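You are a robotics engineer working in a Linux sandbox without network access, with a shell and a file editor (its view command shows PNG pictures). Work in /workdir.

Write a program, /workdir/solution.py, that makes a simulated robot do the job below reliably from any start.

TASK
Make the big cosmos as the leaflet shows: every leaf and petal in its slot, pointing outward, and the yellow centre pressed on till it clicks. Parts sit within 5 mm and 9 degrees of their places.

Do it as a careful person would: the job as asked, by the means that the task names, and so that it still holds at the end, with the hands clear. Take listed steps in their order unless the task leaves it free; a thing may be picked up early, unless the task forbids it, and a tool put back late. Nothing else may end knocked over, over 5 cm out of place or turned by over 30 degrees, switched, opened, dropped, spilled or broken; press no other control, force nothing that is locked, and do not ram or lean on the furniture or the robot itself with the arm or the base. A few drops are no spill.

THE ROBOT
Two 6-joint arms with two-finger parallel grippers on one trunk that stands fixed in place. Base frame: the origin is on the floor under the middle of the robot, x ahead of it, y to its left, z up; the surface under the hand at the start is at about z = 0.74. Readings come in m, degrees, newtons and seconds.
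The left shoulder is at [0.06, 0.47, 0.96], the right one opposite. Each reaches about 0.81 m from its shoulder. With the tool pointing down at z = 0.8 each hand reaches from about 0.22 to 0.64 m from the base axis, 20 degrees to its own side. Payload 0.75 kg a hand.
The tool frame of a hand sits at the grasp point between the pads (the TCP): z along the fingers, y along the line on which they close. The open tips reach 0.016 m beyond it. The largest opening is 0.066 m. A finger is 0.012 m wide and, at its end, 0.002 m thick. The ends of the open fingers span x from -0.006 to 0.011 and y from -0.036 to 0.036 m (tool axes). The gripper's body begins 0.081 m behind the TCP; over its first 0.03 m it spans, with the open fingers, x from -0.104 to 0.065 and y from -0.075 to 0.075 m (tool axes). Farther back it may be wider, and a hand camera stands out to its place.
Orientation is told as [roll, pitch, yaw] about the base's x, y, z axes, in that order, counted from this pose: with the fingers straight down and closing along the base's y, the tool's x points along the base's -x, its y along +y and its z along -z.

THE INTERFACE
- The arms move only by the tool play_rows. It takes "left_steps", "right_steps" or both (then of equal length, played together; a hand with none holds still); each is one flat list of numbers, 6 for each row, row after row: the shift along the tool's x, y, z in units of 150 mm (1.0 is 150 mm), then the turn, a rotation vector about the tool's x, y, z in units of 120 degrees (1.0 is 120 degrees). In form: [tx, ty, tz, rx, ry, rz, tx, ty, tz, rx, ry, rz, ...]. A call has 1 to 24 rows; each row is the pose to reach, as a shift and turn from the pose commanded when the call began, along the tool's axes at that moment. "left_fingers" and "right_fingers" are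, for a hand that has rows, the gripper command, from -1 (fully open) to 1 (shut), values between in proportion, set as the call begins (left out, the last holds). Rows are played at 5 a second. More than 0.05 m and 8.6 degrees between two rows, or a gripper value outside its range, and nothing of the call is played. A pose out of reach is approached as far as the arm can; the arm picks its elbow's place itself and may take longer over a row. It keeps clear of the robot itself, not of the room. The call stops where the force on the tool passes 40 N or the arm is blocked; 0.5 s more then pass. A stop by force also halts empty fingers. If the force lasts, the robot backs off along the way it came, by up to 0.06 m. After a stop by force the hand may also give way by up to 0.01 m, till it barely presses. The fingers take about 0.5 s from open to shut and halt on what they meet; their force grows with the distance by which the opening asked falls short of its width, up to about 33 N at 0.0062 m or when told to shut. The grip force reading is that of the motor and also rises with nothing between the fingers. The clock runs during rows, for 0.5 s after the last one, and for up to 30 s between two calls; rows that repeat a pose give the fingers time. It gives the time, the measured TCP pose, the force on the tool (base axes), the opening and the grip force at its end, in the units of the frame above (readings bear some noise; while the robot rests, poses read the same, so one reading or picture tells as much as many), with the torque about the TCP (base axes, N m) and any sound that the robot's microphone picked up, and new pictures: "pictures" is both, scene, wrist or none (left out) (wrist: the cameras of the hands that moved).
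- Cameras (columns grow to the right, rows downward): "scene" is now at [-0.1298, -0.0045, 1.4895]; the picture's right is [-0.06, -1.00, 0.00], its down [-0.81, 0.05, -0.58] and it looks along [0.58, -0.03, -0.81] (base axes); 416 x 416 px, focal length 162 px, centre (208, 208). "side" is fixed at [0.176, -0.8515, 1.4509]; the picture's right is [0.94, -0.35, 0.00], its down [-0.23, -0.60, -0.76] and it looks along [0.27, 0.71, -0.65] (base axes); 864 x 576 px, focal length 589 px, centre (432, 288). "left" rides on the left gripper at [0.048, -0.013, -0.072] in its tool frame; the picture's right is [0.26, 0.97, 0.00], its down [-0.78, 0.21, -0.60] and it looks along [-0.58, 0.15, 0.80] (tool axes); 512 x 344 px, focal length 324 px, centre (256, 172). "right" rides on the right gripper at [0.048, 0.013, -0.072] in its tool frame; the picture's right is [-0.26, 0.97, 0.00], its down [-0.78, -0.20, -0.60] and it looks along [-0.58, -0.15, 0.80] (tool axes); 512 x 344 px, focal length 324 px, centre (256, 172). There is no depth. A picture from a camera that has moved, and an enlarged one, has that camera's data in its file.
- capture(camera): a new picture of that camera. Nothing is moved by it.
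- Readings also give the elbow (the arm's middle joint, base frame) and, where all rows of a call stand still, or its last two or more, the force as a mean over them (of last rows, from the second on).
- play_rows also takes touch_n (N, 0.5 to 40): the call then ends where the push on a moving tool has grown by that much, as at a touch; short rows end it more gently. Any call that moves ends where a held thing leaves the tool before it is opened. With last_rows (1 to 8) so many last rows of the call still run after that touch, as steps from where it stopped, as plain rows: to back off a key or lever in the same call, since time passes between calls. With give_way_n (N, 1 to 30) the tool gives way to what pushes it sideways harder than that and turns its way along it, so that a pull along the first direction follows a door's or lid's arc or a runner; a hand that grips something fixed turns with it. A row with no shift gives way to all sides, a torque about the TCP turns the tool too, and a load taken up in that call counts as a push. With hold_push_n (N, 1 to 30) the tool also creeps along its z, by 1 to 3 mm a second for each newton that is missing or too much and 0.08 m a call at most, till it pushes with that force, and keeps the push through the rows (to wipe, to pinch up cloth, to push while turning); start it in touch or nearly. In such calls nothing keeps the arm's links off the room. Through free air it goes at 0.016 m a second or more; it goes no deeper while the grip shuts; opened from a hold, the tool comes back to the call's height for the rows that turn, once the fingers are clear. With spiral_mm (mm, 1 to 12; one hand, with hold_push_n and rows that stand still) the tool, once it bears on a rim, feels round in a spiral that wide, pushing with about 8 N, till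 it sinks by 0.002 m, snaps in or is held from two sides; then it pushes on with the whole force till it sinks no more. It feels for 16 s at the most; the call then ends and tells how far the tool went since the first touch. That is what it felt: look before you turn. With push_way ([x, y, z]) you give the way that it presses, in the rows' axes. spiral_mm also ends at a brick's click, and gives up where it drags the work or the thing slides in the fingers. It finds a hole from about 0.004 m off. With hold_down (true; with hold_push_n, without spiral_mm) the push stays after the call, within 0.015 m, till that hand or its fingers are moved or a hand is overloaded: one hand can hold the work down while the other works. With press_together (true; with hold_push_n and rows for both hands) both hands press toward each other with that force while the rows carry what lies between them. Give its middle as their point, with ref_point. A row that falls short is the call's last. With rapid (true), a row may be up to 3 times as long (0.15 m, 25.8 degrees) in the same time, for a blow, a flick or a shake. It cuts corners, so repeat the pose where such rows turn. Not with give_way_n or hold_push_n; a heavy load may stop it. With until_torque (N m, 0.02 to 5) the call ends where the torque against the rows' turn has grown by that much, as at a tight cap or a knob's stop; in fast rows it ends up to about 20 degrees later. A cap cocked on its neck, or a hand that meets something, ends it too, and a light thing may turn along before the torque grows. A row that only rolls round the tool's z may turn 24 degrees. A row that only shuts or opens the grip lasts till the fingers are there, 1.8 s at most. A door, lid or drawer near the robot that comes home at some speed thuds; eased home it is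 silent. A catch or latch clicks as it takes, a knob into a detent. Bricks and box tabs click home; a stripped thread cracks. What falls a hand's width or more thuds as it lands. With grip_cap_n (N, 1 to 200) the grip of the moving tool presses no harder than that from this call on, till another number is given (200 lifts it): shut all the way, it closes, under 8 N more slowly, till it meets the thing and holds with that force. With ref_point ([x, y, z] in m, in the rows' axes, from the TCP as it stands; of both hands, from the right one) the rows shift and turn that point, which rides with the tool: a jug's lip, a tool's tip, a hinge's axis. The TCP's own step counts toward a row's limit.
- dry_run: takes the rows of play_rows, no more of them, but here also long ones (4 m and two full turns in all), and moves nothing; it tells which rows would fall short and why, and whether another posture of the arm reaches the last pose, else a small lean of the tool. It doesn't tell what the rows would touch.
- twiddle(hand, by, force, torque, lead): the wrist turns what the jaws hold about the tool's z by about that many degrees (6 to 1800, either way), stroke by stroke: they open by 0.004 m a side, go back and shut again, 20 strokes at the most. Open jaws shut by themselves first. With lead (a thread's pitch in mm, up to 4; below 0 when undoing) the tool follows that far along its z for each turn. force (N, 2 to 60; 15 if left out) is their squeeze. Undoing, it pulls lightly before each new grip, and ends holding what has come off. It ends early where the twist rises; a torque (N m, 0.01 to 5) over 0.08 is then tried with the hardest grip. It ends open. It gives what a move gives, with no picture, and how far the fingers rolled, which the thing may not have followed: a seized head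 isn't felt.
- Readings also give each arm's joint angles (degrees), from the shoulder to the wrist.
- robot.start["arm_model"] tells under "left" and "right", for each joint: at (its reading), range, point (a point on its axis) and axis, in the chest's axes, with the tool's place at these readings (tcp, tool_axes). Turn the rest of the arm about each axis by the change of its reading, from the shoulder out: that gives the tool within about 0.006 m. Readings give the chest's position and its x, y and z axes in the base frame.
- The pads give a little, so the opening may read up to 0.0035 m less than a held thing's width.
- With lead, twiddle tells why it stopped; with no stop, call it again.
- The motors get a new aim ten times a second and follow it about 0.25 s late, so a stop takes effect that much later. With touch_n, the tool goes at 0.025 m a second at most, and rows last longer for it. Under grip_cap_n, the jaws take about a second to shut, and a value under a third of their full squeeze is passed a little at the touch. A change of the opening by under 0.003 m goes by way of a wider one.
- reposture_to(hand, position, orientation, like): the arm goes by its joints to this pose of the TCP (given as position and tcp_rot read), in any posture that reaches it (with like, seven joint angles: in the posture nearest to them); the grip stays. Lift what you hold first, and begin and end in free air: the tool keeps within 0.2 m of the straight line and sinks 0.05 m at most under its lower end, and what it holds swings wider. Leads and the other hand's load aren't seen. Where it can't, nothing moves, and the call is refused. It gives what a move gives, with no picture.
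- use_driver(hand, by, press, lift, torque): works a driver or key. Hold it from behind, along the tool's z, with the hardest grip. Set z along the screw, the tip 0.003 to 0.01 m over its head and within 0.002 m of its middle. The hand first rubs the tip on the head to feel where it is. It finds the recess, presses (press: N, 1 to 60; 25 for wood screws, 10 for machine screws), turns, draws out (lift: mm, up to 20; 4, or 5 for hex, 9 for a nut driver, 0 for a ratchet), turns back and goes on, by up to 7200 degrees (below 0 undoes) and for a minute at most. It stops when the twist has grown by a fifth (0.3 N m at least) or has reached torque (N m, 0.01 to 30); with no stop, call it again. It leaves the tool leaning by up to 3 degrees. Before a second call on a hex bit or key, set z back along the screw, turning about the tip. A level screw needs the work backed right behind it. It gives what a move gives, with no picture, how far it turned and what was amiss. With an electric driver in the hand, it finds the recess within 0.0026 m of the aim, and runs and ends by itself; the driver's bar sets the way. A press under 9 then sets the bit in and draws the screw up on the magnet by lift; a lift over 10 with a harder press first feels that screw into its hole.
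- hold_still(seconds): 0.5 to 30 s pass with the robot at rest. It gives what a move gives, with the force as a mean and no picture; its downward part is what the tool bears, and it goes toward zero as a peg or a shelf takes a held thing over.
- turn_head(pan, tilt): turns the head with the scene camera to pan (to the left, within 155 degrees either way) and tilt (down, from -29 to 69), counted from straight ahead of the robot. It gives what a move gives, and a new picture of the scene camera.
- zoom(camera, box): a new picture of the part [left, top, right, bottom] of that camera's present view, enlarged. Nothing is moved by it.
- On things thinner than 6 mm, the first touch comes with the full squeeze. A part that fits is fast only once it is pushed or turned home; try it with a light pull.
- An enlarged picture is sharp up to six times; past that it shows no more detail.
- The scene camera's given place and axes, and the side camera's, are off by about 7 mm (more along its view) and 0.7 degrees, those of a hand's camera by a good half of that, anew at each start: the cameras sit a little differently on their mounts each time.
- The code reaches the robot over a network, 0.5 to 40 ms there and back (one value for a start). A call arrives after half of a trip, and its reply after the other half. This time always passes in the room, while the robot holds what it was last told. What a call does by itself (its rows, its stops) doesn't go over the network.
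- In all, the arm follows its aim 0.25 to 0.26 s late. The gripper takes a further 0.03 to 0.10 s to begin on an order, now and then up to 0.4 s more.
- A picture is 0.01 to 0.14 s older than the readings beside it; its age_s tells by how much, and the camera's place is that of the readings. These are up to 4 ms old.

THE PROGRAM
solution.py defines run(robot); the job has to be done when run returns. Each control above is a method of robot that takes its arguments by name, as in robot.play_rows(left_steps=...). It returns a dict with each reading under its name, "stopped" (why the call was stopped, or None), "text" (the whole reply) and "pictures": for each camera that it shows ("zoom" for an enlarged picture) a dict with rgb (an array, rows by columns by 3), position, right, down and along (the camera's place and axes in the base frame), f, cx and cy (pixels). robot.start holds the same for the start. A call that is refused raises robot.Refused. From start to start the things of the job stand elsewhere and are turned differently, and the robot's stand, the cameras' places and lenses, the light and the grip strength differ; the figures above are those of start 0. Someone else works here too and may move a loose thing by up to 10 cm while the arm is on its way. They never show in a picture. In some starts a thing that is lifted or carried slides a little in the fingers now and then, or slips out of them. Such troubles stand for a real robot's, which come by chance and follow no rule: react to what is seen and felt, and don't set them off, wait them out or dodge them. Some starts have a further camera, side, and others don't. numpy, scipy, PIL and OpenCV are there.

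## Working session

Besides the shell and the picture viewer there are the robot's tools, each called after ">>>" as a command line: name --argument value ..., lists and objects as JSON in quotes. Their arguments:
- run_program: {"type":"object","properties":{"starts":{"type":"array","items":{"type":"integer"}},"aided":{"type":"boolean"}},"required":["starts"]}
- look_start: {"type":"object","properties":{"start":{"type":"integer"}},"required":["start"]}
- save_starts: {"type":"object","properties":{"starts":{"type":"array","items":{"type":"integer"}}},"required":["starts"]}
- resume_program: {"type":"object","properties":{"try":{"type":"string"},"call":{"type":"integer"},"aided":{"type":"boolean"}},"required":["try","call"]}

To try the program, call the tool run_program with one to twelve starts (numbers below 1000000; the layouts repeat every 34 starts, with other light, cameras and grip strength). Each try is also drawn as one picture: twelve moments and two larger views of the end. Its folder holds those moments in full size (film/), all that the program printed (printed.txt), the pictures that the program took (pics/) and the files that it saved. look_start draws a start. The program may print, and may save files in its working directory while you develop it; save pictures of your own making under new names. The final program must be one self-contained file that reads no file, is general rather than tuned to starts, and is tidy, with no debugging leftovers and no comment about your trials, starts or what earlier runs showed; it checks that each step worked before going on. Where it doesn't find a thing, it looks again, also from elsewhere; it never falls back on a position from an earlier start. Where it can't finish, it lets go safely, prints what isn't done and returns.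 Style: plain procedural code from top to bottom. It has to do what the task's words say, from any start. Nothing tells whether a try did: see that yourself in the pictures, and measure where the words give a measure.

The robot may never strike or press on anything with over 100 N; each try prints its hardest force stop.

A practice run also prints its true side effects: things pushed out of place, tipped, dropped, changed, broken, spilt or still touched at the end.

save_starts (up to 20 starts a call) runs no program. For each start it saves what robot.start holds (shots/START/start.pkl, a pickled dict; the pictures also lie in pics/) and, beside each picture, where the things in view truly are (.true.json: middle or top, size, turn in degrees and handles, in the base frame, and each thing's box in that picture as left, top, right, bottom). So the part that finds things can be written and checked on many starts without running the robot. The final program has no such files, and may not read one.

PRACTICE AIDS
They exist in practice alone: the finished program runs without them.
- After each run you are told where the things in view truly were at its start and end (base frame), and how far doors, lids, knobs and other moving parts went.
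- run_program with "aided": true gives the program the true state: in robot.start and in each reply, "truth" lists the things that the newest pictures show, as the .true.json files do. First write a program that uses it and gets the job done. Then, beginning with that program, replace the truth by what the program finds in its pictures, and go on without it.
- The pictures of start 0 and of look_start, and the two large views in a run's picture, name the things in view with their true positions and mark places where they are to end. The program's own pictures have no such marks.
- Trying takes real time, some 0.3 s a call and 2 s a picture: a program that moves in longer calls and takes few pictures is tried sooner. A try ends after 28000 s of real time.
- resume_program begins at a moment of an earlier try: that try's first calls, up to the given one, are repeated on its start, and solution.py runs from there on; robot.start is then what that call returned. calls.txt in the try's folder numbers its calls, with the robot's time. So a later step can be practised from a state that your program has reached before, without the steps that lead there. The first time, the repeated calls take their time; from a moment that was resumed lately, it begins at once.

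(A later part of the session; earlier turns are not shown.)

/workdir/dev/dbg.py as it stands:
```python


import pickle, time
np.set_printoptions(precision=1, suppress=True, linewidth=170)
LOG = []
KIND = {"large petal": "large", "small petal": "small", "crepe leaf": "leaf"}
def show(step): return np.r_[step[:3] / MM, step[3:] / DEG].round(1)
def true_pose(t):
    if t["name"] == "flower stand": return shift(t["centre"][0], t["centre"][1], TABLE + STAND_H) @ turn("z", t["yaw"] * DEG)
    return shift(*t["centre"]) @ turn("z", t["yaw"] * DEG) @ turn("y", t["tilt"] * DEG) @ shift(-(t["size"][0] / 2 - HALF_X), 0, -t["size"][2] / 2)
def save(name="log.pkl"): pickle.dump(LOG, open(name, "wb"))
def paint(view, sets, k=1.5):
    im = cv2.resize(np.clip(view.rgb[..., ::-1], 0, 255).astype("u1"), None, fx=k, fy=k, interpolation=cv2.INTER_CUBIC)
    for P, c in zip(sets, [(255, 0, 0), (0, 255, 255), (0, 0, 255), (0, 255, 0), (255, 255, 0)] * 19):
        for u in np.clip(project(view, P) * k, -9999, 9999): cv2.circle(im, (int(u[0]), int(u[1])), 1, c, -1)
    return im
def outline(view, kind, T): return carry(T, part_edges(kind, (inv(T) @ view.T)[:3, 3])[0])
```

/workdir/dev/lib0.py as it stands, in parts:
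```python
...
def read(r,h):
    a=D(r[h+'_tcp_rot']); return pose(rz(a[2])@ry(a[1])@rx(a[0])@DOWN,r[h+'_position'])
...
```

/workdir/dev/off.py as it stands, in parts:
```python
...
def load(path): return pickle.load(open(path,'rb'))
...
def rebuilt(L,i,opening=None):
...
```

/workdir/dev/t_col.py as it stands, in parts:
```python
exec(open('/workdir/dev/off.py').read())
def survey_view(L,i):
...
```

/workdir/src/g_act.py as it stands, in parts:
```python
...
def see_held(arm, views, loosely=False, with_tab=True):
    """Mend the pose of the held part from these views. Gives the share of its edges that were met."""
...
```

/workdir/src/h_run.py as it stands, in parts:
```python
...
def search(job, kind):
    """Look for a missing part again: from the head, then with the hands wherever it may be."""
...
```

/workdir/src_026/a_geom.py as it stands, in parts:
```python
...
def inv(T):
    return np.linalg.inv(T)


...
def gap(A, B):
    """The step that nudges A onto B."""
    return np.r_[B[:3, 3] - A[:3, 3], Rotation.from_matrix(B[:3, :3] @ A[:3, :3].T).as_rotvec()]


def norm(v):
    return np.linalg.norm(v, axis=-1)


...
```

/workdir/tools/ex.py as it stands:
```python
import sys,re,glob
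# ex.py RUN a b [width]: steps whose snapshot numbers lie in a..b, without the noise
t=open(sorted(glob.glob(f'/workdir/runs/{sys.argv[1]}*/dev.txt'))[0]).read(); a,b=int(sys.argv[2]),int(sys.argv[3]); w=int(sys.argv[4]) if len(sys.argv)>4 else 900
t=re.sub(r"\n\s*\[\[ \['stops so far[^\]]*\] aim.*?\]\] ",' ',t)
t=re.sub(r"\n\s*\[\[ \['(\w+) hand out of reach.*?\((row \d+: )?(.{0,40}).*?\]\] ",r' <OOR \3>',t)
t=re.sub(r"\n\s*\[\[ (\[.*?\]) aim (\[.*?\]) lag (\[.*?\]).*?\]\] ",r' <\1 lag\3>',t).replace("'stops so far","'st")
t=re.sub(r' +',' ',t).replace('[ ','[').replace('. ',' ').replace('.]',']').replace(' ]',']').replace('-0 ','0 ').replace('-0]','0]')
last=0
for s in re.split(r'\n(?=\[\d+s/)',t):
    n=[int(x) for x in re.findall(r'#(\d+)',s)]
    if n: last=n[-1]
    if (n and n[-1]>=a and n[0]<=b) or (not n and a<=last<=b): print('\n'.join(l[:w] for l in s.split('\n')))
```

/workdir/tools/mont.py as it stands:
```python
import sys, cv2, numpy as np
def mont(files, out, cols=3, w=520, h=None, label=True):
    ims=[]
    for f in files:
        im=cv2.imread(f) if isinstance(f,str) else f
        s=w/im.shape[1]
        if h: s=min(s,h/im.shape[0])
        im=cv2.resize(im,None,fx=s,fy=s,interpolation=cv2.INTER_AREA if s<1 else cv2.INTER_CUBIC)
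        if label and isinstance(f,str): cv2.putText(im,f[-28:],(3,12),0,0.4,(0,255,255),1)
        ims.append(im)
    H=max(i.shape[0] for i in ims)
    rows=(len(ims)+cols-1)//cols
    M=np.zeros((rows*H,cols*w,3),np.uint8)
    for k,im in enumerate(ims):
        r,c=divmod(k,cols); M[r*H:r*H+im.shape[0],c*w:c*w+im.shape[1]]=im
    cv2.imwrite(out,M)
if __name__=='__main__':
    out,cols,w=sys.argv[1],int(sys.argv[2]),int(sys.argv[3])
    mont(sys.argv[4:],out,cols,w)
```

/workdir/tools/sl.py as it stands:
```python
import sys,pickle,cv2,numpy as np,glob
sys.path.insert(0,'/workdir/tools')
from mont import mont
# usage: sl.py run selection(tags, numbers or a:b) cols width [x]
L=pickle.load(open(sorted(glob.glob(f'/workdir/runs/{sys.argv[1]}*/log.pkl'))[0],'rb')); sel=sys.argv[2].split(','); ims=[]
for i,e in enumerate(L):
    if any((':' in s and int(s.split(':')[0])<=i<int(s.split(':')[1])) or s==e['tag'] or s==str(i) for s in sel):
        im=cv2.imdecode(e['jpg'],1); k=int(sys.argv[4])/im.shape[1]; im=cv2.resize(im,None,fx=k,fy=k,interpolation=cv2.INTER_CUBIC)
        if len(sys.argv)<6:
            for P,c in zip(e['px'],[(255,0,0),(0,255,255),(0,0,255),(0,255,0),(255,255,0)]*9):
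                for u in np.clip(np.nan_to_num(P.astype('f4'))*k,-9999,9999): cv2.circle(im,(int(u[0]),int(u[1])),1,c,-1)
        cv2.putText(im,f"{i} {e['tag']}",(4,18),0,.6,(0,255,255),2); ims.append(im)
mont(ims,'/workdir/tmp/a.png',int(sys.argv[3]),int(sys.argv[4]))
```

```bash
cd /workdir; python tools/ex.py 027_start14 140 215 420; python tools/sl.py 027_start14 147,148,149,151,152,153,155,157 4 400
```

```text
[1114s/711] SLIDE to [394 -24] -8 stand #140 0.87 [1.8 -2.5 -1 0] tw[1.8 -0.5 -0.2] stand #141 0.84 [0.6 -0.2 1.7 0.2] tw[1.9 -0.2 -0.3] at [0.1 0.2 -1] shut15.6 
[1176s/759] SURVEY #142 stand [393 -27] -10 la0.98 la0.95 sm1.00 sm0.99 sm0.95 sm0.88 sm0.86 ce0.87 in: la [7 9 9 9 9 8] in: le [4 9] @494
[1179s/759] TAKE left large [349 423] up[-45 0 88] grip8 -34[-1.5 0 20] askew0 cost0.08 w0.279 see #143 [0.81] [-4 -6 -2 1 -2 0] fol #144 0.94 [-1 4 2 0 2 0] fol #145 0.96 [1 0 -1 0 0 0] at [1 0.5 0.3] shut10.7 held #146 0.91 -33[-2.8 0.1 20] d [-0.2 0.7 1 -0.6] @507
[1201s/780] INSERT large 6 w0.562 held #147 0.79 d [-0.1 0 -0.2 0.1] stand #148 0.75 [0.9 -8 7 0.2] tw[2.8 0.7 -1.9] held #149 0.77 d [0.1 -0.1 0.1 -0.1] stand #151 0.49 [0.2 0.3 -0.2 0.2] 
 PUSH from [0.3 -0.3 9] T[-1.1 -0.6 10 0 2 -1] sunk [-0.3 -0.6 -2.9] 5x held #152 0.68 d [-0.9 0 -8.1 6] => False [-2.9 1 -8.7] T[-0.7 0.2 -13.8 0 1 0] 
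[1235s/801] SET DOWN risk0.0 <[] lag[-0.8 1.3 0 3 -1.4 -3.3]>
 !! the left arm was stopped: stopped in row 4 (left hand): the force on the tool passed its limit at 40 N (the readings are from after the stop); the commanded pose is now the measured one [0.81] {'stand': 0.49, 'part': 0.36, 'track': 1.78} #153 
[1266s/821] SURVEY #154 stand [393 -26] -10 la0.93 sm1.01 sm0.98 sm0.96 sm0.96 sm0.83 ce0.88 in: la [8 9 9 9 9 8] in: le [4 9] @537
[1266s/821] SET DOWN risk0.0 
 !! the left arm was stopped: stopped in row 4 (left hand): the force on the tool passed its limit at 40 N (the readings are from after the stop); the commanded pose is now the measured one [0.88] {'stand': 0.92, 'part': 0.65, 'track': 2.24} #155 
[1296s/842] SURVEY #156 stand [393 -26] -10 la0.94 sm1.00 sm0.99 sm0.98 sm0.94 sm0.85 ce0.87 in: la [8 9 9 9 9 8] in: le [4 9] @547
[1296s/842] SET DOWN risk0.0 [300 450 741] 90 @555
[1319s/860] TAKE left large [300 450] up[-45 0 89] grip8 -34[-1.5 0 20] askew0 cost0.15 w0.243 see #157 [1.01] [7 -4 2 0 1 2] fol #158 0.88 [-4 0 -2 0 0 0] fol #159 0.96 [0 1 -1 0 0 0] at [0.8 -0.2 -0.6] shut10.7 held #160 0.82 -33[-1.7 -0.1 20.1] d [-0.6 0.1 -0.2 -0.7] @567
[1337s/877] INSERT large 0 w0.557 held #161 0.77 d [-0.2 0.3 0.7 -0.3] stand #162 0.71 [-5.4 3.6 -9.2 0.2] tw[2.7 0.1 -2.3] held #163 0.75 d [-0.5 0.3 1.4 -0.6] stand #165 0.63 [1.3 -0.4 0.8 0.1] 
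 PUSH from [-0.5 -0.1 6.7] T[-4.9 -1.5 11 0 2 0] sunk [-0.9 0.4 -2.3] 2x => False [1 -0.9 -4.7] T[-3.9 -1.3 -1 0 2 0] held #166 0.82 d [0.2 0.2 -0.4 0.4] stand #168 0.58 [0.1 0 0.4 -0.1] 
 PUSH from [0.3 1.4 7.8] T[-3.6 0 10.8 0 3 1] sunk [-2.1 0.5 -3.5] 6x => False [0 -0.3 -4.9] T[-3.9 -1.3 0 0 2 0] held #169 0.8 d [0.1 0 -0.1 0.1] stand #171 0.59 [-0.3 0 0.3 0] 
 PUSH from [-0.4 -0.5 11.3] T[-4.3 -1.3 15.8 0 3 0] sunk [-1.1 1.2 -4.6] 6x => False [1.6 -0.7 -5.1] T[-3.1 -2.2 -0.2 0 3 0] held #172 0.83 d [0.1 0 -0.1 0.4] stand #174 0.49 [0.1 -0.4 -0.1 0] 
 PUSH from [-1.7 0.5 6.3] T[-5.8 -0.5 10.5 0 4 0] sunk [-0.2 0.2 -1.3] 8x => False [3.1 -0.6 -5.2] T[-2.1 -1.2 -0.2 0 3 1] held #175 0.82 d [0.2 0 -0.3 0.6] stand #177 0.57 [0.8 0.2 -0.1 -0.4] 
 PUSH from [-1.8 -0.4 11.5] T[-4.6 -0.6 16.5 0 4 1] sunk [-0.2 -0.8 -0.4] 7x => False [1.3 -0.5 -4.8] T[-2.5 -1.6 -1 0 2 0] held #178 0.82 d [0 0.1 0.1 0.3] stand #180 0.56 [0.1 0 -0.8 0] 
 PUSH from [0.3 -0.4 11.7] T[-3.3 -0.4 13.8 0 3 1] sunk [-1.2 -1.1 -3.8] 7x => False [2.3 -2.8 -4] T[-1.1 -4.2 0 0 2 1] held #181 0.85 d [0.1 -0.1 -0.3 0.2] stand #183 0.55 [-0.2 -0.2 0.7 0] 
 PUSH from [1.1 0.7 11.4] T[-2.3 -0.3 14.8 0 3 1] sunk [-3.6 0.3 -3.2] 3x => False [-0.9 0.1 -4.5] T[-4.7 -1.8 0 0 2 1] held #184 0.82 d [0 0 0 0] stand #186 0.48 [0.3 0.2 -0.1 0] 
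 PUSH from [-0.1 -0.3 10.6] T[-3.1 -1.4 13.8 0 3 1] sunk [1.5 1.2 -4] 3x held #187 0.6 d [0.2 0.1 0 -0.1] => True [3.2 1 -17.8] T[-0.1 -0.9 -13.2 0 3 1] stand #188 0.69 [-0.5 0.6 -0.2 -0.4] SEAT #189 [0.99, 0.58, 0.28, 0.36] proud -0.6 T[-0.5 -0.1 0.5 0 4 0] @691
[1507s/967] TAKE left large [297 325] up[-45 -23 85] grip8 -34[-1.5 0 20] askew10 cost0.42 w0.266 see #190 [0.92, 0.11] [1 -5 2 1 1 1] fol #191 0.84 [-4 1 -2 0 0 0] fol #192 0.76 [0 1 0 0 0 0] at [0.1 0.3 -0.3] shut10.9 held #193 0.84 -32[-3.9 0.2 20.2] d [-2.3 -0.2 1.4 -2] @704
[1528s/986] INSERT large 6 w0.560 held #194 0.82 d [0.1 -0.1 0 -0.2] stand #195 0.69 [4 -3.3 8.1 0.3] tw[3.2 0.5 -2.8] held #196 0.91 d [-0.2 0.1 0.4 -0.1] stand #198 0.62 [-0.9 0.2 0.6 0] 
 PUSH from [0.6 2.3 8.2] T[0.5 2.9 8.5 0 0 0] sunk [-1.6 0 -1.2] 6x held #199 0.6 d [0.6 0 0.4 -0.7] => True [-0.4 0.5 -16.2] T[-0.1 0.7 -14.5 0 0 0] stand #200 0.73 [0.4 0.3 0.2 -0.1] SEAT #201 [0.98, 0.62, 0.33, 0.42] proud -0.4 T[-0.7 0.9 0.5 0 4 0] 
[1594s/1019] SURVEY #202 stand [393 -26] -11 sm1.00 sm0.98 sm0.97 sm0.95 sm0.84 ce0.88 in: la [7 8 9 9 9 9 9 8] in: le [4 9] @736
[1611s/1019] TAKE right small [346 -472] up[-53 -1 84] grip6 -24[-2 0 20] askew0 cost0.01 w0.287 see #203 [1.01] [5 -1 5 1 1 0] fol #204 0.95 [-2 -1 -4 1 0 0] fol #205 0.89 [0 0 -1 0 0 0] at [0.1 0.1 -0.5] shut10.5 held #206 0.87 -23[-1.7 -0.1 20.7] d [0.2 -0.1 0.1 -1.2] @750
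[1636s/1052] INSERT small 1 w0.516 held #207 0.85 d [0.4 0.2 -0.6 0.4] stand #208 0.78 [-0.1 -0.2 -2.4 0.2] tw[1.3 -0.6 -0.1] held #209 0.81 d [0.2 0 -0.4 0.5] stand #211 0.71 [-0.5 0.6 -0.1 0.1] 
 PUSH from [-1.3 -1.5 8.8] T[-0.8 -1.9 8.3 0 3 1] sunk [-2.1 0.4 -2.3] 3x held #212 0.64 d [-0.2 0 0.1 0.1] => True [-0.7 0.5 -14.6] T[-0.7 0.1 -14.1 0 2 1] stand #213 0.7 [0.3 -0.1 0 0] SEAT #214 [0.92, 0.92, 0.37, 0.41] proud 0.8 T[-1.5 -0.5 -0.2 0 4 0] @772
[1669s/1071] TAKE right small [334 -304] up[-3 -4 99] grip4 -14[-2.4 0 20] askew0 cost0.07 w0.291 see #215 [0.96] [-2 -1 2 1 0 0] fol #216 0.92 [1 2 0 1 0 1] fol #217 0.94 [0 0 -1 0 0 0] at [0.9 0.7 0.9] shut11.1 held #218 0.86 -13[-3.4 -0.2 18.5] d [-0.7 0.3 -0.6 -1.2] @786
```

View /workdir/tmp/a.png

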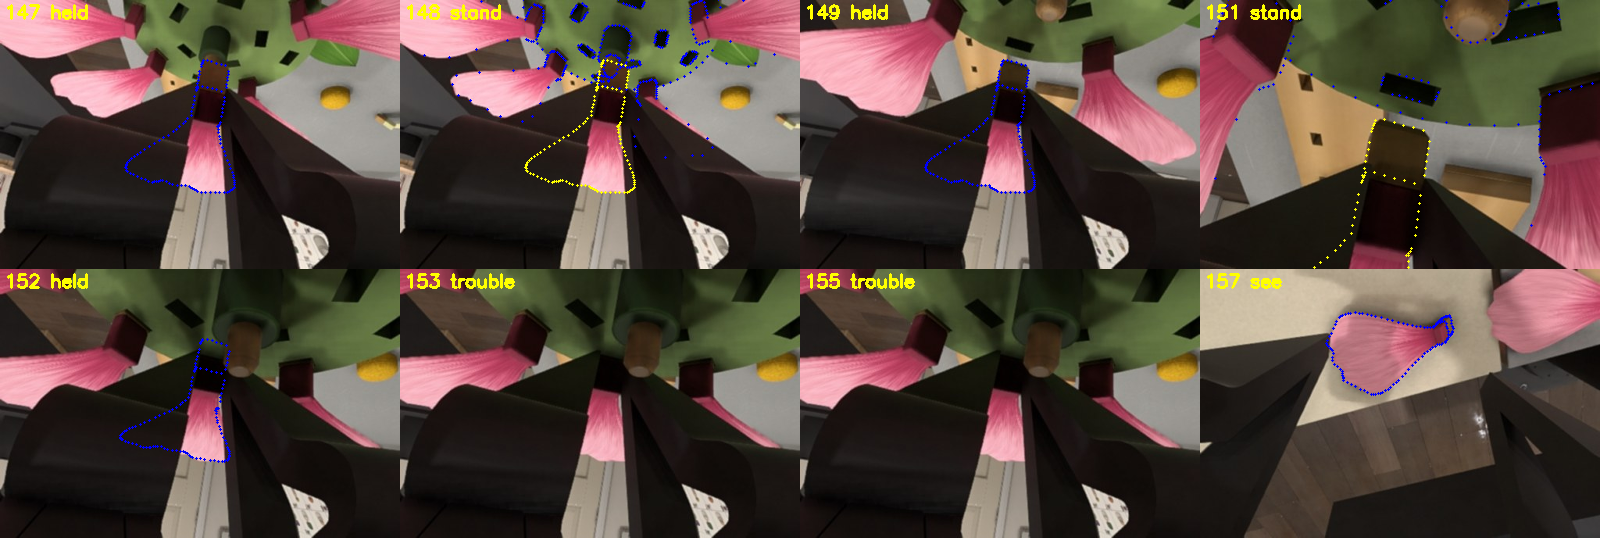

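```bash
cd /workdir; sed -n 520,556p runs/027_start14/calls.txt | tr '\n' ';'; echo; grep -n "SET DOWN" -A3 runs/027_start14/dev.txt | sed -n 14,26p | cut -c1-400; ls runs/027_start14 runs/027_start14/film
```

```text
520 795.1 s play_rows;521 796.1 s play_rows;522 797.0 s play_rows;523 798.4 s play_rows;524 798.4 s capture;525 798.8 s capture;526 800.0 s play_rows;527 800.9 s play_rows;528 808.1 s play_rows;529 812.7 s play_rows;530 813.4 s play_rows;531 815.4 s play_rows;532 816.4 s play_rows;533 820.9 s play_rows;534 821.0 s zoom;535 821.0 s zoom;536 821.0 s zoom;537 821.1 s zoom;538 832.4 s play_rows;539 833.3 s play_rows;540 834.1 s play_rows;541 836.1 s play_rows;542 837.1 s play_rows;543 841.7 s play_rows;544 841.7 s zoom;545 841.7 s zoom;546 841.8 s zoom;547 841.8 s zoom;548 852.8 s play_rows;549 853.5 s play_rows;550 854.3 s play_rows;551 855.6 s play_rows;552 856.4 s play_rows;553 857.9 s play_rows;554 859.0 s play_rows;555 860.2 s play_rows;556 866.8 s play_rows;
--
19:[590s/349] SET DOWN risk0.0 [ 350. -475.  742.] 90  @208
20-[614s/365] TAKE left large [319.  70.] up[-44   0  89] grip6 -24[-2.  0. 20.] askew20 cost1.71 w0.454 stand #57 0.96 [-3.8  1.7  1.5 -0. ] tw[ 2.8 -0.1 -1.4] see #58 [1.03] [-1. -1. -2. -0.  0.  0.] fol #59 0.9 [ 2.  6. -3.  1.  0.  0.] fol #60 0.85 [ 1. -0. -1. -0.  0. -0.] at [-0.5  0.7  0.2] shut11.3 held #61 0.86 -24[-0.5 -0.1 20. ] d [ 0.7  0.1 -0.4 -0.3]    @224
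21:[649s/394] SET DOWN risk0.0 [350. 425. 741.] 0  @232
22-[669s/410] SLIDE to [337. -45.] -170 stand #62 0.98 [ 2.7 -1.   4.6  0.2] tw[ 3.1  0.7 -1.9] stand #63 0.95 [-2.   3.5 -7.6  0.4] tw[ 2.9  0.  -2. ] at [0.8 0.5 0.1] shut15.8 
23-[725s/444] SURVEY #64 stand [332. -42.] -160 la0.96 la0.96 la0.96 la0.96 la0.96 la0.95 la0.85 la0.83 sm1.01 sm1.01 sm0.98 sm0.95 sm0.84 ce0.88 in: le [8 9]  @253
24-[727s/444] TAKE left large [472. 144.] up[-5  0 99] grip6 -24[-2.  0. 20.] askew0 cost0.07 w0.457 see #65 [0.95] [ 3. -2.  5. -1. -0.  1.] fol #66 0.99 [-2.  5. -4.  1.  1.  0.] fol #67 0.97 [ 1.  0. -1.  0. -0.  0.] at [0.5 0.3 0.2] shut10.8 held #68 0.77 -23[-2.1 -0.4 19.6] d [-0.2  0.9 -0.3 -0.9]    @265
--
50:[1235s/801] SET DOWN risk0.0 
51-      [[ [] aim [  -9.8   10.8  145.2   24.    26.6 -124.1] lag [-0.8  1.3 -0.   3.  -1.4 -3.3] sag [-0.5 -0.   0.1  0.7 -1.1 -0.8] ]] 
52-  !! the left arm was stopped: stopped in row 4 (left hand): the force on the tool passed its limit at 40 N (the readings are from after the stop); the commanded pose is now the measured one [0.81] {'stand': 0.49, 'part': 0.36, 'track': 1.78} #153
53-      [[ ['stops so far: 1, the hardest at 40 N'] aim [ -11.2    3.4  144.6   19.2   34.6 -120.2] lag [-0.  -0.1 -0.6 -0.  -0.3  0.2] sag [-0.5  0.2  0.   1.  -1.1 -1. ] ]] 
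--
runs/027_start14:
calls.txt
dev.txt
film
film.png
log.pkl
pics
printed.txt
solution.py
states.pkl

runs/027_start14/film:
00_0s.png
01_179s.png
02_579s.png
03_789s.png
04_912s.png
05_945s.png
06_1013s.png
07_1115s.png
08_1169s.png
09_1249s.png
10_1373s.png
11_1436s.png
```

```bash
cd /workdir; cat > tools/miss.py <<'E'
import sys,re,glob,numpy as np
np.set_printoptions(precision=1,suppress=True,linewidth=150)
def v(s): return np.array([float(x) for x in s.split()])
rows=[]
for d in sorted(sum((glob.glob(f'/workdir/runs/{r}*/dev.txt') for r in sys.argv[1:]),[])):
    t=re.sub(r"\n\s*\[\[.*?\]\] ",' ',open(d).read())
    for s in re.split(r'\n(?=\[\d+s/)',t):
        m=re.search(r'INSERT (\w+)',s)
        if not m: continue
        for k,p in enumerate(re.finditer(r'PUSH from \[(.*?)\] T\[(.*?)\].*?=> (\w+) \[(.*?)\] T\[(.*?)\]',s)):
            a,A,ok,b,B=v(p[1]),v(p[2]),p[3]=='True',v(p[4]),v(p[5])
            rows.append((m[1],ok,a-A[:3],b,B,d.split('/')[-2],k))
for kind in ('leaf','large','small'):
    R=[r for r in rows if r[0]==kind]; E=np.array([r[2] for r in R if r[6]==0])
    print(kind,len(E),'first ok',np.mean([r[1] for r in R if r[6]==0]).round(2),'err mean',E.mean(0),'sd',E.std(0),'corr xz',np.corrcoef(E[:,0],E[:,2])[0,1].round(2))
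    for r in R:
        if not r[1]: print('  ',r[5],r[6],'err',r[2],'end est',r[3],'true',r[4][:3])
E
python tools/miss.py 025 026 027
```

```text
leaf 35 first ok 0.94 err mean [ 1.5 -0.2  1.2] sd [0.7 0.8 1.2] corr xz -0.04
   026_start1 0 err [1.2 0.5 2. ] end est [ 3.3 -3.2  1. ] true [ 1.1 -3.  -0. ]
   026_start9 0 err [0.1 0.6 3.3] end est [-2.4 -1.5  2.3] true [-3.4 -2.6  0.3]
   026_start9 1 err [0.5 2.  3. ] end est [-3.1 -2.6  1.8] true [-6.  -3.9  0.7]
large 144 first ok 0.81 err mean [-0.1 -0.1 -1.1] sd [1.4 0.6 3.2] corr xz -0.68
   025_start0 0 err [-0.7 -0.1 -2.6] end est [ 0.6 -0.2 -0.6] true [-1.2  0.2  7.5]
   025_start0 1 err [ 2.4 -0.2 -4.7] end est [ 3.4 -2.2 -4.2] true [-2.9 -0.9 -6.5]
   025_start0 0 err [-1.6 -0.2 -2.3] end est [ 0.4 -1.9  0.8] true [ 0.7 -0.3  5.8]
   025_start0 1 err [-0.4 -0.4 -4.1] end est [ 0.5  0.7 -0.1] true [0.3 0.8 5. ]
   025_start0 2 err [-0.4 -0.9 -4.1] end est [ 2.  -1.2  0.3] true [ 1.3 -0.5  6.5]
   025_start0 0 err [ 1.2 -0.4 -7.8] end est [-0.7  1.3 -9.5] true [-2.9 -0.1 -6.5]
   025_start0 0 err [  7.3  -0.7 -23.3] end est [-1.5  0.1 -1.1] true [-8.7  0.5 22.5]
   025_start0 1 err [  9.   -0.1 -23.6] end est [ 2.1  0.4 -9.4] true [-7.9  0.5 10.1]
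   025_start0 2 err [ 6.5 -3.1 -3. ] end est [ 0.1  0.4 -1. ] true [-6.1  4.6  2.2]
   025_start0 3 err [ 5.8 -4.6 -5.5] end est [-2.   1.3 -1.5] true [-10.4   5.3   9.3]
   025_start0 4 err [ 7.6 -5.1 -6.3] end est [-0.5  2.9 -1.4] true [-7.9  7.9  4. ]
   025_start0 5 err [ 7.  -5.9 -5.4] end est [-0.7 -1.3 -1. ] true [-6.3  2.8  2.2]
   025_start0 6 err [ 5.6 -4.4 -1.4] end est [ 2.   1.9 -0.2] true [-3.4  7.4  2.2]
   025_start0 7 err [ 5.2 -5.2 -0.9] end est [-3.3  1.1  1.4] true [-7.9  5.2  2.2]
   025_start0 0 err [  5.9   0.  -15.9] end est [ 16.    3.  -12.4] true [-4.7  0.   0.9]
   025_start0 0 err [  4.1  -0.5 -20.8] end est [-0.4 -0.6  0.6] true [-5.  -0.2 21.7]
   025_start0 1 err [  1.   -0.8 -19.7] end est [28.7  0.6 -8.5] true [ 0.3 -2.9 21.2]
   025_start10 0 err [-1.1  0.5 -2.3] end est [ 0.8  0.9 -3.3] true [-0.   1.5  1.2]
   025_start10 1 err [-2.2  0.2 -3.9] end est [ 1.5  0.6 -0.9] true [-3.3  1.1 13.7]
   025_start10 2 err [  4.   -1.  -13.2] end est [ 1.6  1.8 -1.7] true [-3.5  2.1 13.7]
   025_start10 3 err [  5.2   0.2 -15.7] end est [ 3.   0.2 -9.1] true [-6.4 -0.4  7.5]
   025_start10 0 err [-1.   0.6 -3.3] end est [ 2.1 -0.1 -3.6] true [-3.4  0.8 -5.5]
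   025_start10 0 err [-5.1 -0.6  5.5] end est [-1.5  1.2 -4.1] true [ 9.7  3.8 -9.5]
   025_start10 1 err [-12.   -3.4   5.1] end est [-0.9  0.8 -4.7] true [ 12.3   3.8 -11.2]
   025_start10 2 err [-10.1  -3.1   3.6] end est [ 1.1 -1.5 -6.2] true [ 11.4   3.6 -10.2]
   025_start10 3 err [-11.2  -3.    4.4] end est [-3.2 -1.7 -5.5] true [ 10.8   4.2 -10. ]
   025_start10 4 err [-15.6  -7.4   3.6] end est [-1.3  1.5 -6.6] true [ 14.    9.2 -10.2]
   025_start10 5 err [-15.4  -6.7   3.3] end est [-1.6 -3.5 -6. ] true [ 14.9   5.  -10.2]
   025_start7 0 err [-1.2 -0.5 -2.1] end est [ 2.8  1.5 -0.9] true [1.3 2.3 5.8]
   026_start1 0 err [ 0.6 -0.8 -1.7] end est [-2.4 -1.  -0.7] true [-3.3 -0.6  1.2]
   026_start10 0 err [1.4 0.2 0. ] end est [-1.1  1.9 -1.1] true [-2.2  1.1  0.2]
   026_start10 1 err [ 1.3 -0.4 -1.2] end est [-2.3  1.  -1.4] true [-3.7  0.5  0.2]
   026_start10 2 err [ 2.1  0.2 -2.1] end est [-0.6  0.6 -1.9] true [-2.3  0.5  0.2]
   026_start10 0 err [ 0.5 -0.4 -2.1] end est [ 1.1  1.3 -4.5] true [ 0.7  1.4 -2.8]
   026_start10 1 err [ 2.2 -0.4 -3.9] end est [-2.1  1.  -3.7] true [-3.9 -0.1 -0.5]
   026_start10 0 err [-2.6 -0.6  1.4] end est [1.6 0.8 1.2] true [1.9 1.1 3. ]
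   026_start9 0 err [-1.2 -0.8  0.2] end est [ 1.6 -0.1 -1.6] true [ 0.1  1.5 -1.7]
   027_start11 0 err [-0.4 -1.1 -0.3] end est [-1.2 -0.7 -1.2] true [-2.4  0.1 -0.5]
   027_start11 1 err [ 1.5 -0.4 -0.1] end est [-1.5 -1.3 -1.4] true [-2.9 -0.7 -0.5]
   027_start11 2 err [ 1.1 -1.  -1.2] end est [-1.  -0.7 -1.6] true [-2.8  0.1  0.2]
   027_start11 0 err [ 0.  -0.4  1.1] end est [-3.1  0.1  0.2] true [-3.2  0.6  0.5]
   027_start11 1 err [ 0.6 -0.9 -0.4] end est [-2.4  1.5  0.1] true [-3.1  0.7  1.2]
   027_start12 0 err [-2.6 -1.1  1.2] end est [ 2.  -0.5  0.3] true [3.2 0.9 1.2]
   027_start14 0 err [ 1.4  0.3 -1. ] end est [-2.9  1.  -8.7] true [ -0.7   0.2 -13.8]
   027_start14 0 err [ 4.4  1.4 -4.3] end est [ 1.  -0.9 -4.7] true [-3.9 -1.3 -1. ]
   027_start14 1 err [ 3.9  1.4 -3. ] end est [ 0.  -0.3 -4.9] true [-3.9 -1.3  0. ]
   027_start14 2 err [ 3.9  0.8 -4.5] end est [ 1.6 -0.7 -5.1] true [-3.1 -2.2 -0.2]
   027_start14 3 err [ 4.1  1.  -4.2] end est [ 3.1 -0.6 -5.2] true [-2.1 -1.2 -0.2]
   027_start14 4 err [ 2.8  0.2 -5. ] end est [ 1.3 -0.5 -4.8] true [-2.5 -1.6 -1. ]
   027_start14 5 err [ 3.6  0.  -2.1] end est [ 2.3 -2.8 -4. ] true [-1.1 -4.2  0. ]
   027_start14 6 err [ 3.4  1.  -3.4] end est [-0.9  0.1 -4.5] true [-4.7 -1.8  0. ]
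   027_start15 0 err [ 2.  -0.1 -1.3] end est [-0.9 -0.3 -1.6] true [-2.5 -0.5 -0.5]
   027_start15 1 err [ 1.6  0.9 -0.5] end est [-2.3 -1.4 -1.1] true [-2.4 -1.5 -1. ]
   027_start15 0 err [ 2.  -0.3 -1.8] end est [-1.4  0.2 -1.6] true [-3.2 -0.4  0.5]
   027_start15 1 err [ 2.8  0.2 -4.1] end est [-0.5  1.6 -3.1] true [-3.1  1.5  1.2]
   027_start3 0 err [ 0.8  0.  -0.7] end est [-1.7  1.4 -2.2] true [-2.4  0.1 -0.5]
   027_start3 1 err [ 1.5  0.8 -1.8] end est [-1.9 -0.8 -1.8] true [-3.1 -1.8 -0.5]
   027_start3 0 err [ 1.6  0.3 -2.5] end est [-1.1 -0.1 -1.8] true [-2.  -0.4  1.2]
   027_start3 1 err [ 0.8  0.2 -1.8] end est [-2.4 -2.7 -2.2] true [-4.  -2.5 -0.5]
   027_start3 2 err [ 1.3  0.2 -1.9] end est [-1.1 -1.1 -1.5] true [-2.1 -1.7 -0.5]
   027_start4 0 err [-2.8  0.8  3.5] end est [ 2.7 -1.1 -7.1] true [  0.   -0.3 -12.8]
   027_start4 0 err [-1.4 -0.6  0.3] end est [-0.7 -1.5 -0.3] true [-0.2 -1.8  1.2]
   027_start4 1 err [-0.6 -0.2 -0.8] end est [-2.9  1.2 -0. ] true [-1.9  0.5  0.2]
   027_start4 0 err [0.  0.  0.9] end est [-1.   0.4 -0.6] true [ 0.5  0.2 -2.5]
   027_start7 0 err [-0.1 -0.2  0.2] end est [-3.   0.5 -0.6] true [-2.9  0.6  0.2]
   027_start7 1 err [-1.1 -0.3  0.3] end est [-4.   0.6 -0. ] true [-3.   1.5 -0.5]
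   027_start7 2 err [-0.3 -1.  -0.8] end est [-2.5  1.  -0.9] true [-2.1  1.1  0.2]
small 71 first ok 0.76 err mean [-0.9  0.3  0.7] sd [1.3 0.6 1.8] corr xz -0.41
   025_start1 0 err [-2.8  1.6 -6.7] end est [-0.4  1.8 -4.2] true [ 1.6 -1.4  1.9]
   025_start7 0 err [ 2.   0.2 -4.1] end est [ 0.1  1.9 -3.2] true [-2.6  1.4  1.3]
   026_start10 0 err [ 0.3  0.7 -1.7] end est [-2.8 -1.4  1. ] true [-2.6 -2.3  1.9]
   026_start10 0 err [-3.1  0.9  3.6] end est [1.3 0.6 2.4] true [ 3.  -0.3  0.9]
   026_start8 0 err [-2.9  0.8  1.9] end est [ 2.9 -1.6  0.7] true [ 4.2 -2.   0.3]
   026_start8 0 err [ 0.6  0.3 -1.1] end est [-2.5 -1.4 -0.9] true [-2.7 -0.6 -0.1]
   026_start8 1 err [0.  0.4 1. ] end est [-3.2 -0.4 -0.1] true [-2.7  0.3 -0.6]
   026_start9 0 err [-2.2  1.2  3.1] end est [-0.2  2.1  2.7] true [1.1 1.  0.9]
   026_start9 1 err [-1.4  0.8  3. ] end est [-2.7  3.   3.2] true [-2.1  1.4  0.9]
   027_start11 0 err [-2.5  0.9  2.9] end est [1.6 0.9 2. ] true [ 1.7 -0.9  1.9]
   027_start11 0 err [-3.4  0.6  2.9] end est [ 3.7 -1.6  1.8] true [ 4.2 -2.  -0.2]
   027_start11 1 err [-4.3  0.9  2. ] end est [ 1.3 -1.5  2.4] true [ 5.2 -1.8  0. ]
   027_start11 0 err [-2.9 -0.1  2.3] end est [ 2.2 -1.8  1. ] true [ 3.  -1.9 -0.1]
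   027_start12 0 err [-2.1  0.5  2.2] end est [ 1.  -0.7  2. ] true [ 2.6 -1.3 -0.6]
   027_start13 0 err [-1.4  0.1  2. ] end est [-3.7  0.1  1.1] true [-2.  -0.1 -0.6]
   027_start13 1 err [-1.2  0.   3.8] end est [-5.3 -1.2  2.6] true [-3.3 -0.7  0.4]
   027_start13 2 err [-0.7 -0.1  1.3] end est [-5.6 -1.1  1.7] true [-3.2 -0.3  0.4]
   027_start14 0 err [ 1.2  0.6 -1.4] end est [-0.6  0.8 -2.2] true [-1.   0.4 -0.2]
   027_start3 0 err [1.  0.  0.5] end est [-1.2 -0.6 -0.3] true [-2.1 -1.4 -0.6]
   027_start3 1 err [ 1.3 -0.4  0.3] end est [-2.3 -0.9 -0.6] true [-3.5 -1.3 -0.1]
   027_start3 0 err [1.  0.1 0.1] end est [ 0.2  2.6 -1.3] true [-0.5  3.1 -0.6]
   027_start3 0 err [ 0.1 -0.1 -0.6] end est [-1.2  1.3 -1.3] true [-1.   0.5 -0.6]
   027_start3 1 err [ 0.3  0.  -0.6] end est [-1.   3.2 -1.6] true [-1.5  2.7 -0.6]
   027_start3 0 err [-5.4 -0.6  3.2] end est [-0.6  2.2  2. ] true [3.2 1.3 1.9]
   027_start3 1 err [ 1.1 -1.9 -0.9] end est [-2.3  2.2 -1.1] true [-3.5  2.9 -0.1]
```

```bash
cd /workdir; cat > dev/t_push.py <<'E'
exec(open('/workdir/dev/off.py').read())
import re
def v(s): return np.array([float(x) for x in s.split()])
_f=fit_part; FITS=[]
def fit_part(*a,**k): r=_f(*a,**k); FITS.append(r); return r
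for d in sorted(sum((glob.glob(f'/workdir/runs/{r}*/dev.txt') for r in sys.argv[1:]),[])):
    t=re.sub(r"\n\s*\[\[.*?\]\] ",' ',open(d).read()); L=load(d.replace('dev.txt','log.pkl'))
    for p in re.finditer(r'PUSH from \[(.*?)\] T\[(.*?)\](.*?)=> (\w+) \[(.*?)\] T\[(.*?)\]',t):
        for m in list(re.finditer(r'held #(\d+) (\S+) +d \[(.*?)\]',p[3]))[-1:]:
            e=L[int(m[1])]; dd=v(m[3])
            if 'prior' not in e or (norm(dd[:3])<2.5 and abs(dd[3])<4 and p[4]=='True' and abs(v(p[6])[2]+14)<3): continue
            view=rebuilt(L,int(m[1])); arm=Record(kind=e['kind'],held=e['prior']); FITS.clear()
            see_held(arm,[view],with_tab=False)
            print(d.split('/')[-2],m[1],e['kind'],p[4],'est',v(p[5])[2],'true',v(p[6])[2],'was',dd,'| now',show(gap(e['prior'],arm.held))[[0,1,2,4]],f'{arm.met:.2f} local {FITS[0][1]:.2f}',show(gap(e['prior'],inv(view.tool)@FITS[0][0]))[[0,1,2,4]])
E
python dev/t_push.py 025 026 027
```

```text
025_start0 22 leaf True est -13.3 true -12.0 was [-3.8  0.5 -2.7 -4.6] | now [-3.6  0.4 -2.7 -4.2] 0.93 local 0.62 [-0.  -1.  -0.6 -0.2]
025_start0 39 leaf True est -13.7 true -12.0 was [-2.4 -0.4 -1.8 -2.9] | now [-2.3 -0.7 -1.5 -2.7] 0.83 local 0.83 [-2.3 -0.7 -1.5 -2.7]
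025_start0 64 large True est -15.0 true -9.0 was [-0.7  0.2  0.2 -2.2] | now [-6.  -1.4 -1.4  0.4] 0.64 local 0.48 [-0.8  0.1  0.2 -2.1]
025_start0 79 large False est -4.2 true -6.5 was [-8.6 -1.7 -7.2  3.3] | now [-9.3 -1.8 -2.   0.4] 0.76 local 0.16 [-0.1 -0.  -0.  -0. ]
025_start0 98 large True est -14.1 true -8.2 was [-0.7 -0.   0.1 -2.1] | now [-0.7  0.   0.2 -2. ] 0.44 local 0.44 [-0.7  0.   0.2 -2. ]
025_start0 110 large False est -9.5 true -6.5 was [-1.9  0.8 -4.2 -0.1] | now [-0.9  0.2 -0.1 -3.2] 0.52 local 0.16 [-0.2 -0.  -0.1 -0.1]
025_start0 122 large True est -14.9 true -8.2 was [-1.3  0.1  0.3 -3.5] | now [-1.1 -0.1  0.1 -3.5] 0.48 local 0.16 [-0.2 -0.  -0.1 -0.1]
025_start0 149 large False est -9.4 true 10.1 was [ -3.4   0.1   0.2 -11.9] | now [-8.4  0.7 -0.8 -8.8] 0.72 local 0.20 [-0.   0.1 -0.3  0.2]
025_start0 177 large True est -14.2 true -6.5 was [-20.5   4.    4.8  -2.3] | now [-2.  -0.6  1.  -4.1] 0.52 local 0.36 [-0.5 -0.2  0.4  0.1]
025_start0 189 large True est -14.0 true -10.8 was [-0.1  0.   0.  -0.8] | now [ 0.   0.1  0.  -0.8] 0.52 local 0.52 [ 0.   0.1  0.  -0.8]
025_start0 201 large False est -12.4 true 0.9 was [-14.5   3.4   2.   -4.4] | now [-11.5  -1.7  -1.6  -4.1] 0.59 local 0.24 [-0.1  0.1 -0.2 -0.3]
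025_start0 242 large False est -8.5 true 21.2 was [-20.6   4.    7.1 -21.1] | now [ 2.7  0.2 -2.1  9. ] 0.36 local 0.28 [-0.1  0.3 -0.6 -0.4]
025_start0 266 small True est -13.7 true -10.1 was [-0.9  0.1  0.2 -2.8] | now [-0.9  0.1  0.3 -2.9] 0.80 local 0.80 [-0.9  0.1  0.3 -2.9]
025_start1 39 leaf True est -12.6 true -12.3 was [-2.9 -0.3 -2.  -3.5] | now [-2.6 -0.2 -1.9 -3. ] 0.78 local 0.78 [-2.6 -0.2 -1.9 -3. ]
025_start1 63 large True est -14.8 true -10.8 was [ 0.1  0.1  0.  -0.8] | now [ 0.3  0.1  0.1 -0.9] 0.56 local 0.56 [ 0.3  0.1  0.1 -0.9]
025_start1 87 large True est -14.8 true -10.8 was [ 0.1  0.1  0.1 -0.9] | now [-0.9 -0.3  0.4 -0.8] 0.48 local 0.36 [-0.6 -0.2  0.3 -0.6]
025_start1 217 small True est -13.3 true -7.1 was [-1.6 -0.  -0.4 -1.2] | now [-1.7  0.  -0.7 -0.7] 0.52 local 0.48 [-1.1 -0.1  0.2 -2.1]
025_start10 28 leaf True est -13.2 true -12.7 was [-3.5  0.3 -2.5 -4.3] | now [-2.5  0.3 -2.3 -3.1] 0.83 local 0.83 [-2.5  0.3 -2.3 -3.1]
025_start10 66 leaf True est -13.5 true -12.0 was [-3.6 -0.1 -2.4 -4.3] | now [-4.2 -0.1 -2.4 -5. ] 0.90 local 0.67 [-0.   1.  -0.4 -0.7]
025_start10 92 large True est -14.2 true -8.8 was [0.4 0.  0.1 0. ] | now [ 0.3  0.1  0.2 -0. ] 0.72 local 0.72 [ 0.4  0.1  0.2 -0.1]
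025_start10 125 large False est -9.1 true 7.5 was [-2.2  0.   1.5 -8.4] | now [-2.1 -0.1  1.5 -8.5] 0.72 local 0.12 [ 0.1 -0.   0.   0. ]
025_start10 144 large True est -10.9 true -0.9 was [-1.5  0.2  0.9 -6.2] | now [-1.4  0.1  0.8 -6.2] 0.72 local 0.20 [ 0.  -0.   0.3  0. ]
025_start10 179 large False est -3.6 true -5.5 was [-9.8  1.3 -7.9  3.4] | now [-7.4  2.1 -0.6 -1.9] 0.45 local 0.16 [-0.1  0.  -0.  -0. ]
025_start10 267 large False est -6.2 true -10.2 was [-0.3 -0.6 -0.8 -1.2] | now [-0.2 -0.7 -0.7 -1.3] 0.76 local 0.72 [-0.4 -0.4 -0.4 -1.5]
025_start10 271 large False est -5.5 true -10.0 was [-0.1 -0.4 -0.6 -0.6] | now [-0.3 -0.3 -0.6 -0.5] 0.68 local 0.68 [-0.3 -0.3 -0.6 -0.5]
025_start10 275 large False est -6.6 true -10.2 was [-0.1 -0.2 -0.4 -0.2] | now [ 0.1 -0.2 -0.3 -0.4] 0.64 local 0.64 [ 0.1 -0.2 -0.3 -0.4]
025_start10 279 large False est -6.0 true -10.2 was [ 0.6 -1.2 -1.4 -0.1] | now [ 0.7 -1.7 -1.8  0.1] 0.81 local 0.60 [-0.1 -0.3 -0.3 -0.7]
025_start10 283 large True est -12.3 true -17.2 was [ 0.8 -0.8 -1.4  0.7] | now [ 0.3 -0.3 -0.3  0. ] 0.68 local 0.68 [ 0.3 -0.3 -0.3  0. ]
025_start7 17 leaf True est -12.8 true -12.3 was [-2.7  0.6 -2.  -3. ] | now [-2.6  0.6 -2.  -3. ] 0.90 local 0.90 [-2.6  0.6 -2.  -3. ]
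025_start7 37 leaf True est -13.2 true -12.0 was [-2.2 -0.3 -1.4 -2.6] | now [-2.1 -0.3 -1.5 -2.5] 0.80 local 0.80 [-2.1 -0.3 -1.5 -2.5]
025_start7 67 large True est -15.6 true -9.0 was [-1.1  0.1  0.7 -2.6] | now [-1.3  0.3  1.1 -2.9] 0.68 local 0.16 [-0.1  0.  -0.  -0. ]
025_start7 179 large True est -15.6 true -9.0 was [-0.7  0.2  1.  -3.1] | now [-0.6  0.1  1.5 -3.4] 0.72 local 0.64 [-0.4  0.1  1.  -3.2]
025_start7 209 large True est -14.5 true -8.2 was [-1.2  0.2  0.6 -3.1] | now [-1.  -0.   0.4 -3.1] 0.72 local 0.20 [-0.6  0.   0.2 -1.6]
025_start8 23 leaf True est -12.9 true -11.7 was [-3.4 -0.  -2.5 -4.2] | now [-3.6  0.  -2.5 -4.5] 0.88 local 0.57 [-2.  -0.8 -1.3 -2.5]
026_start1 46 leaf False est 1.0 true -0.0 was [-2.2 -0.1 -1.8 -2.6] | now [-2.2 -0.1 -1.9 -2.6] 0.89 local 0.89 [-2.2 -0.1 -1.9 -2.6]
026_start10 18 leaf True est -12.6 true -14.3 was [-2.7  0.  -1.8 -3.2] | now [-2.7  0.1 -1.9 -3.3] 0.90 local 0.90 [-2.7  0.1 -1.9 -3.3]
026_start10 157 large True est -11.8 true -12.8 was [-4.4  0.  -0.7  2.6] | now [ 0.3  0.3 -0.8  0.4] 0.72 local 0.68 [ 0.1  0.2 -0.5  0.3]
026_start10 176 large True est -12.3 true -10.5 was [-0.8 -0.1 -0.7  1. ] | now [-0.8 -0.1 -0.7  1. ] 0.72 local 0.68 [-0.3  0.  -0.4  0.5]
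026_start8 48 leaf True est -13.0 true -14.0 was [-2.2 -0.3 -1.2 -2.4] | now [-2.2 -0.4 -1.2 -2.5] 0.86 local 0.86 [-2.2 -0.4 -1.2 -2.5]
026_start9 45 leaf False est 2.3 true 0.3 was [-3.2 -0.3 -1.2 -3.4] | now [-3.  -0.  -1.2 -3.2] 0.79 local 0.79 [-3.  -0.  -1.2 -3.2]
026_start9 52 leaf False est 1.8 true 0.7 was [-3.2 -0.3 -1.7 -3.7] | now [-2.7 -0.  -1.7 -3.1] 0.83 local 0.83 [-2.7 -0.  -1.7 -3.1]
026_start9 113 large True est -13.4 true -10.2 was [-1.  -1.   1.2 -0.3] | now [-0.5 -0.9  0.7 -0.2] 0.48 local 0.40 [-0.1 -0.2  0.1 -0. ]
027_start11 15 leaf True est -12.4 true -13.3 was [-1.9  3.  -2.2 -2.8] | now [-1.6  3.  -2.2 -2.5] 0.79 local 0.79 [-1.6  3.  -2.2 -2.5]
027_start12 17 leaf True est -13.2 true -13.3 was [-2.6  0.3 -1.9 -3.1] | now [-2.5  0.2 -2.  -3. ] 0.91 local 0.91 [-2.5  0.2 -2.  -3. ]
027_start12 33 leaf True est -13.2 true -13.0 was [-4.3 -2.1 -3.  -5.2] | now [-4.3 -2.  -3.  -5.2] 0.89 local 0.53 [ 0.5  0.  -0.9  0.2]
027_start13 25 leaf True est -13.4 true -14.0 was [-4.8 -0.5 -2.6 -5.3] | now [-4.8 -0.5 -2.7 -5.4] 0.89 local 0.65 [-1.3  0.5 -1.3 -2.2]
027_start13 54 leaf True est -13.2 true -14.7 was [-3.9 -0.  -2.7 -4.9] | now [-4.2  0.1 -2.7 -5.2] 0.93 local 0.69 [-2.2 -0.2 -2.3 -2.8]
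027_start13 175 large True est -12.2 true -12.8 was [-4.3 -0.5 -0.6  1.8] | now [-0.4  0.1 -0.2 -0.1] 0.72 local 0.72 [-0.4  0.1 -0.2 -0.1]
027_start13 192 large True est -12.2 true -10.5 was [-2.7 -0.2  0.3 -8.2] | now [-0.9 -0.4  1.1 -0.7] 0.68 local 0.56 [-0.4 -0.1  0.3 -0.4]
027_start14 100 large True est -13.0 true -13.8 was [-2.8 -0.1 -0.6  2.6] | now [ 0.2 -0.1 -0.1  0.9] 0.60 local 0.60 [ 0.2 -0.1 -0.1  0.9]
027_start14 152 large False est -8.7 true -13.8 was [-0.9  0.  -8.1  6. ] | now [ 0.2 -0.   0.1 -0.2] 0.60 local 0.60 [ 0.2 -0.   0.1 -0.2]
027_start15 202 small True est -14.6 true -14.0 was [-3.  -0.1  1.3 -7.8] | now [-0.6  0.  -0.2 -0.1] 0.48 local 0.48 [-0.6  0.  -0.2 -0.1]
027_start3 148 large True est -13.7 true -12.8 was [-2.5 -0.7 -1.5  1.9] | now [ 0.1 -0.  -0.  -0.1] 0.68 local 0.68 [ 0.1 -0.  -0.  -0.1]Traceback (most recent call last):
  File "/workdir/dev/t_push.py", line 7, in <module>
    t=re.sub(r"\n\s*\[\[.*?\]\] ",' ',open(d).read()); L=load(d.replace('dev.txt','log.pkl'))
                                                         ~~~~^^^^^^^^^^^^^^^^^^^^^^^^^^^^^^^^
  File "<string>", line 5, in load
FileNotFoundError: [Errno 2] No such file or directory: '/workdir/runs/027_start4/log.pkl'
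```

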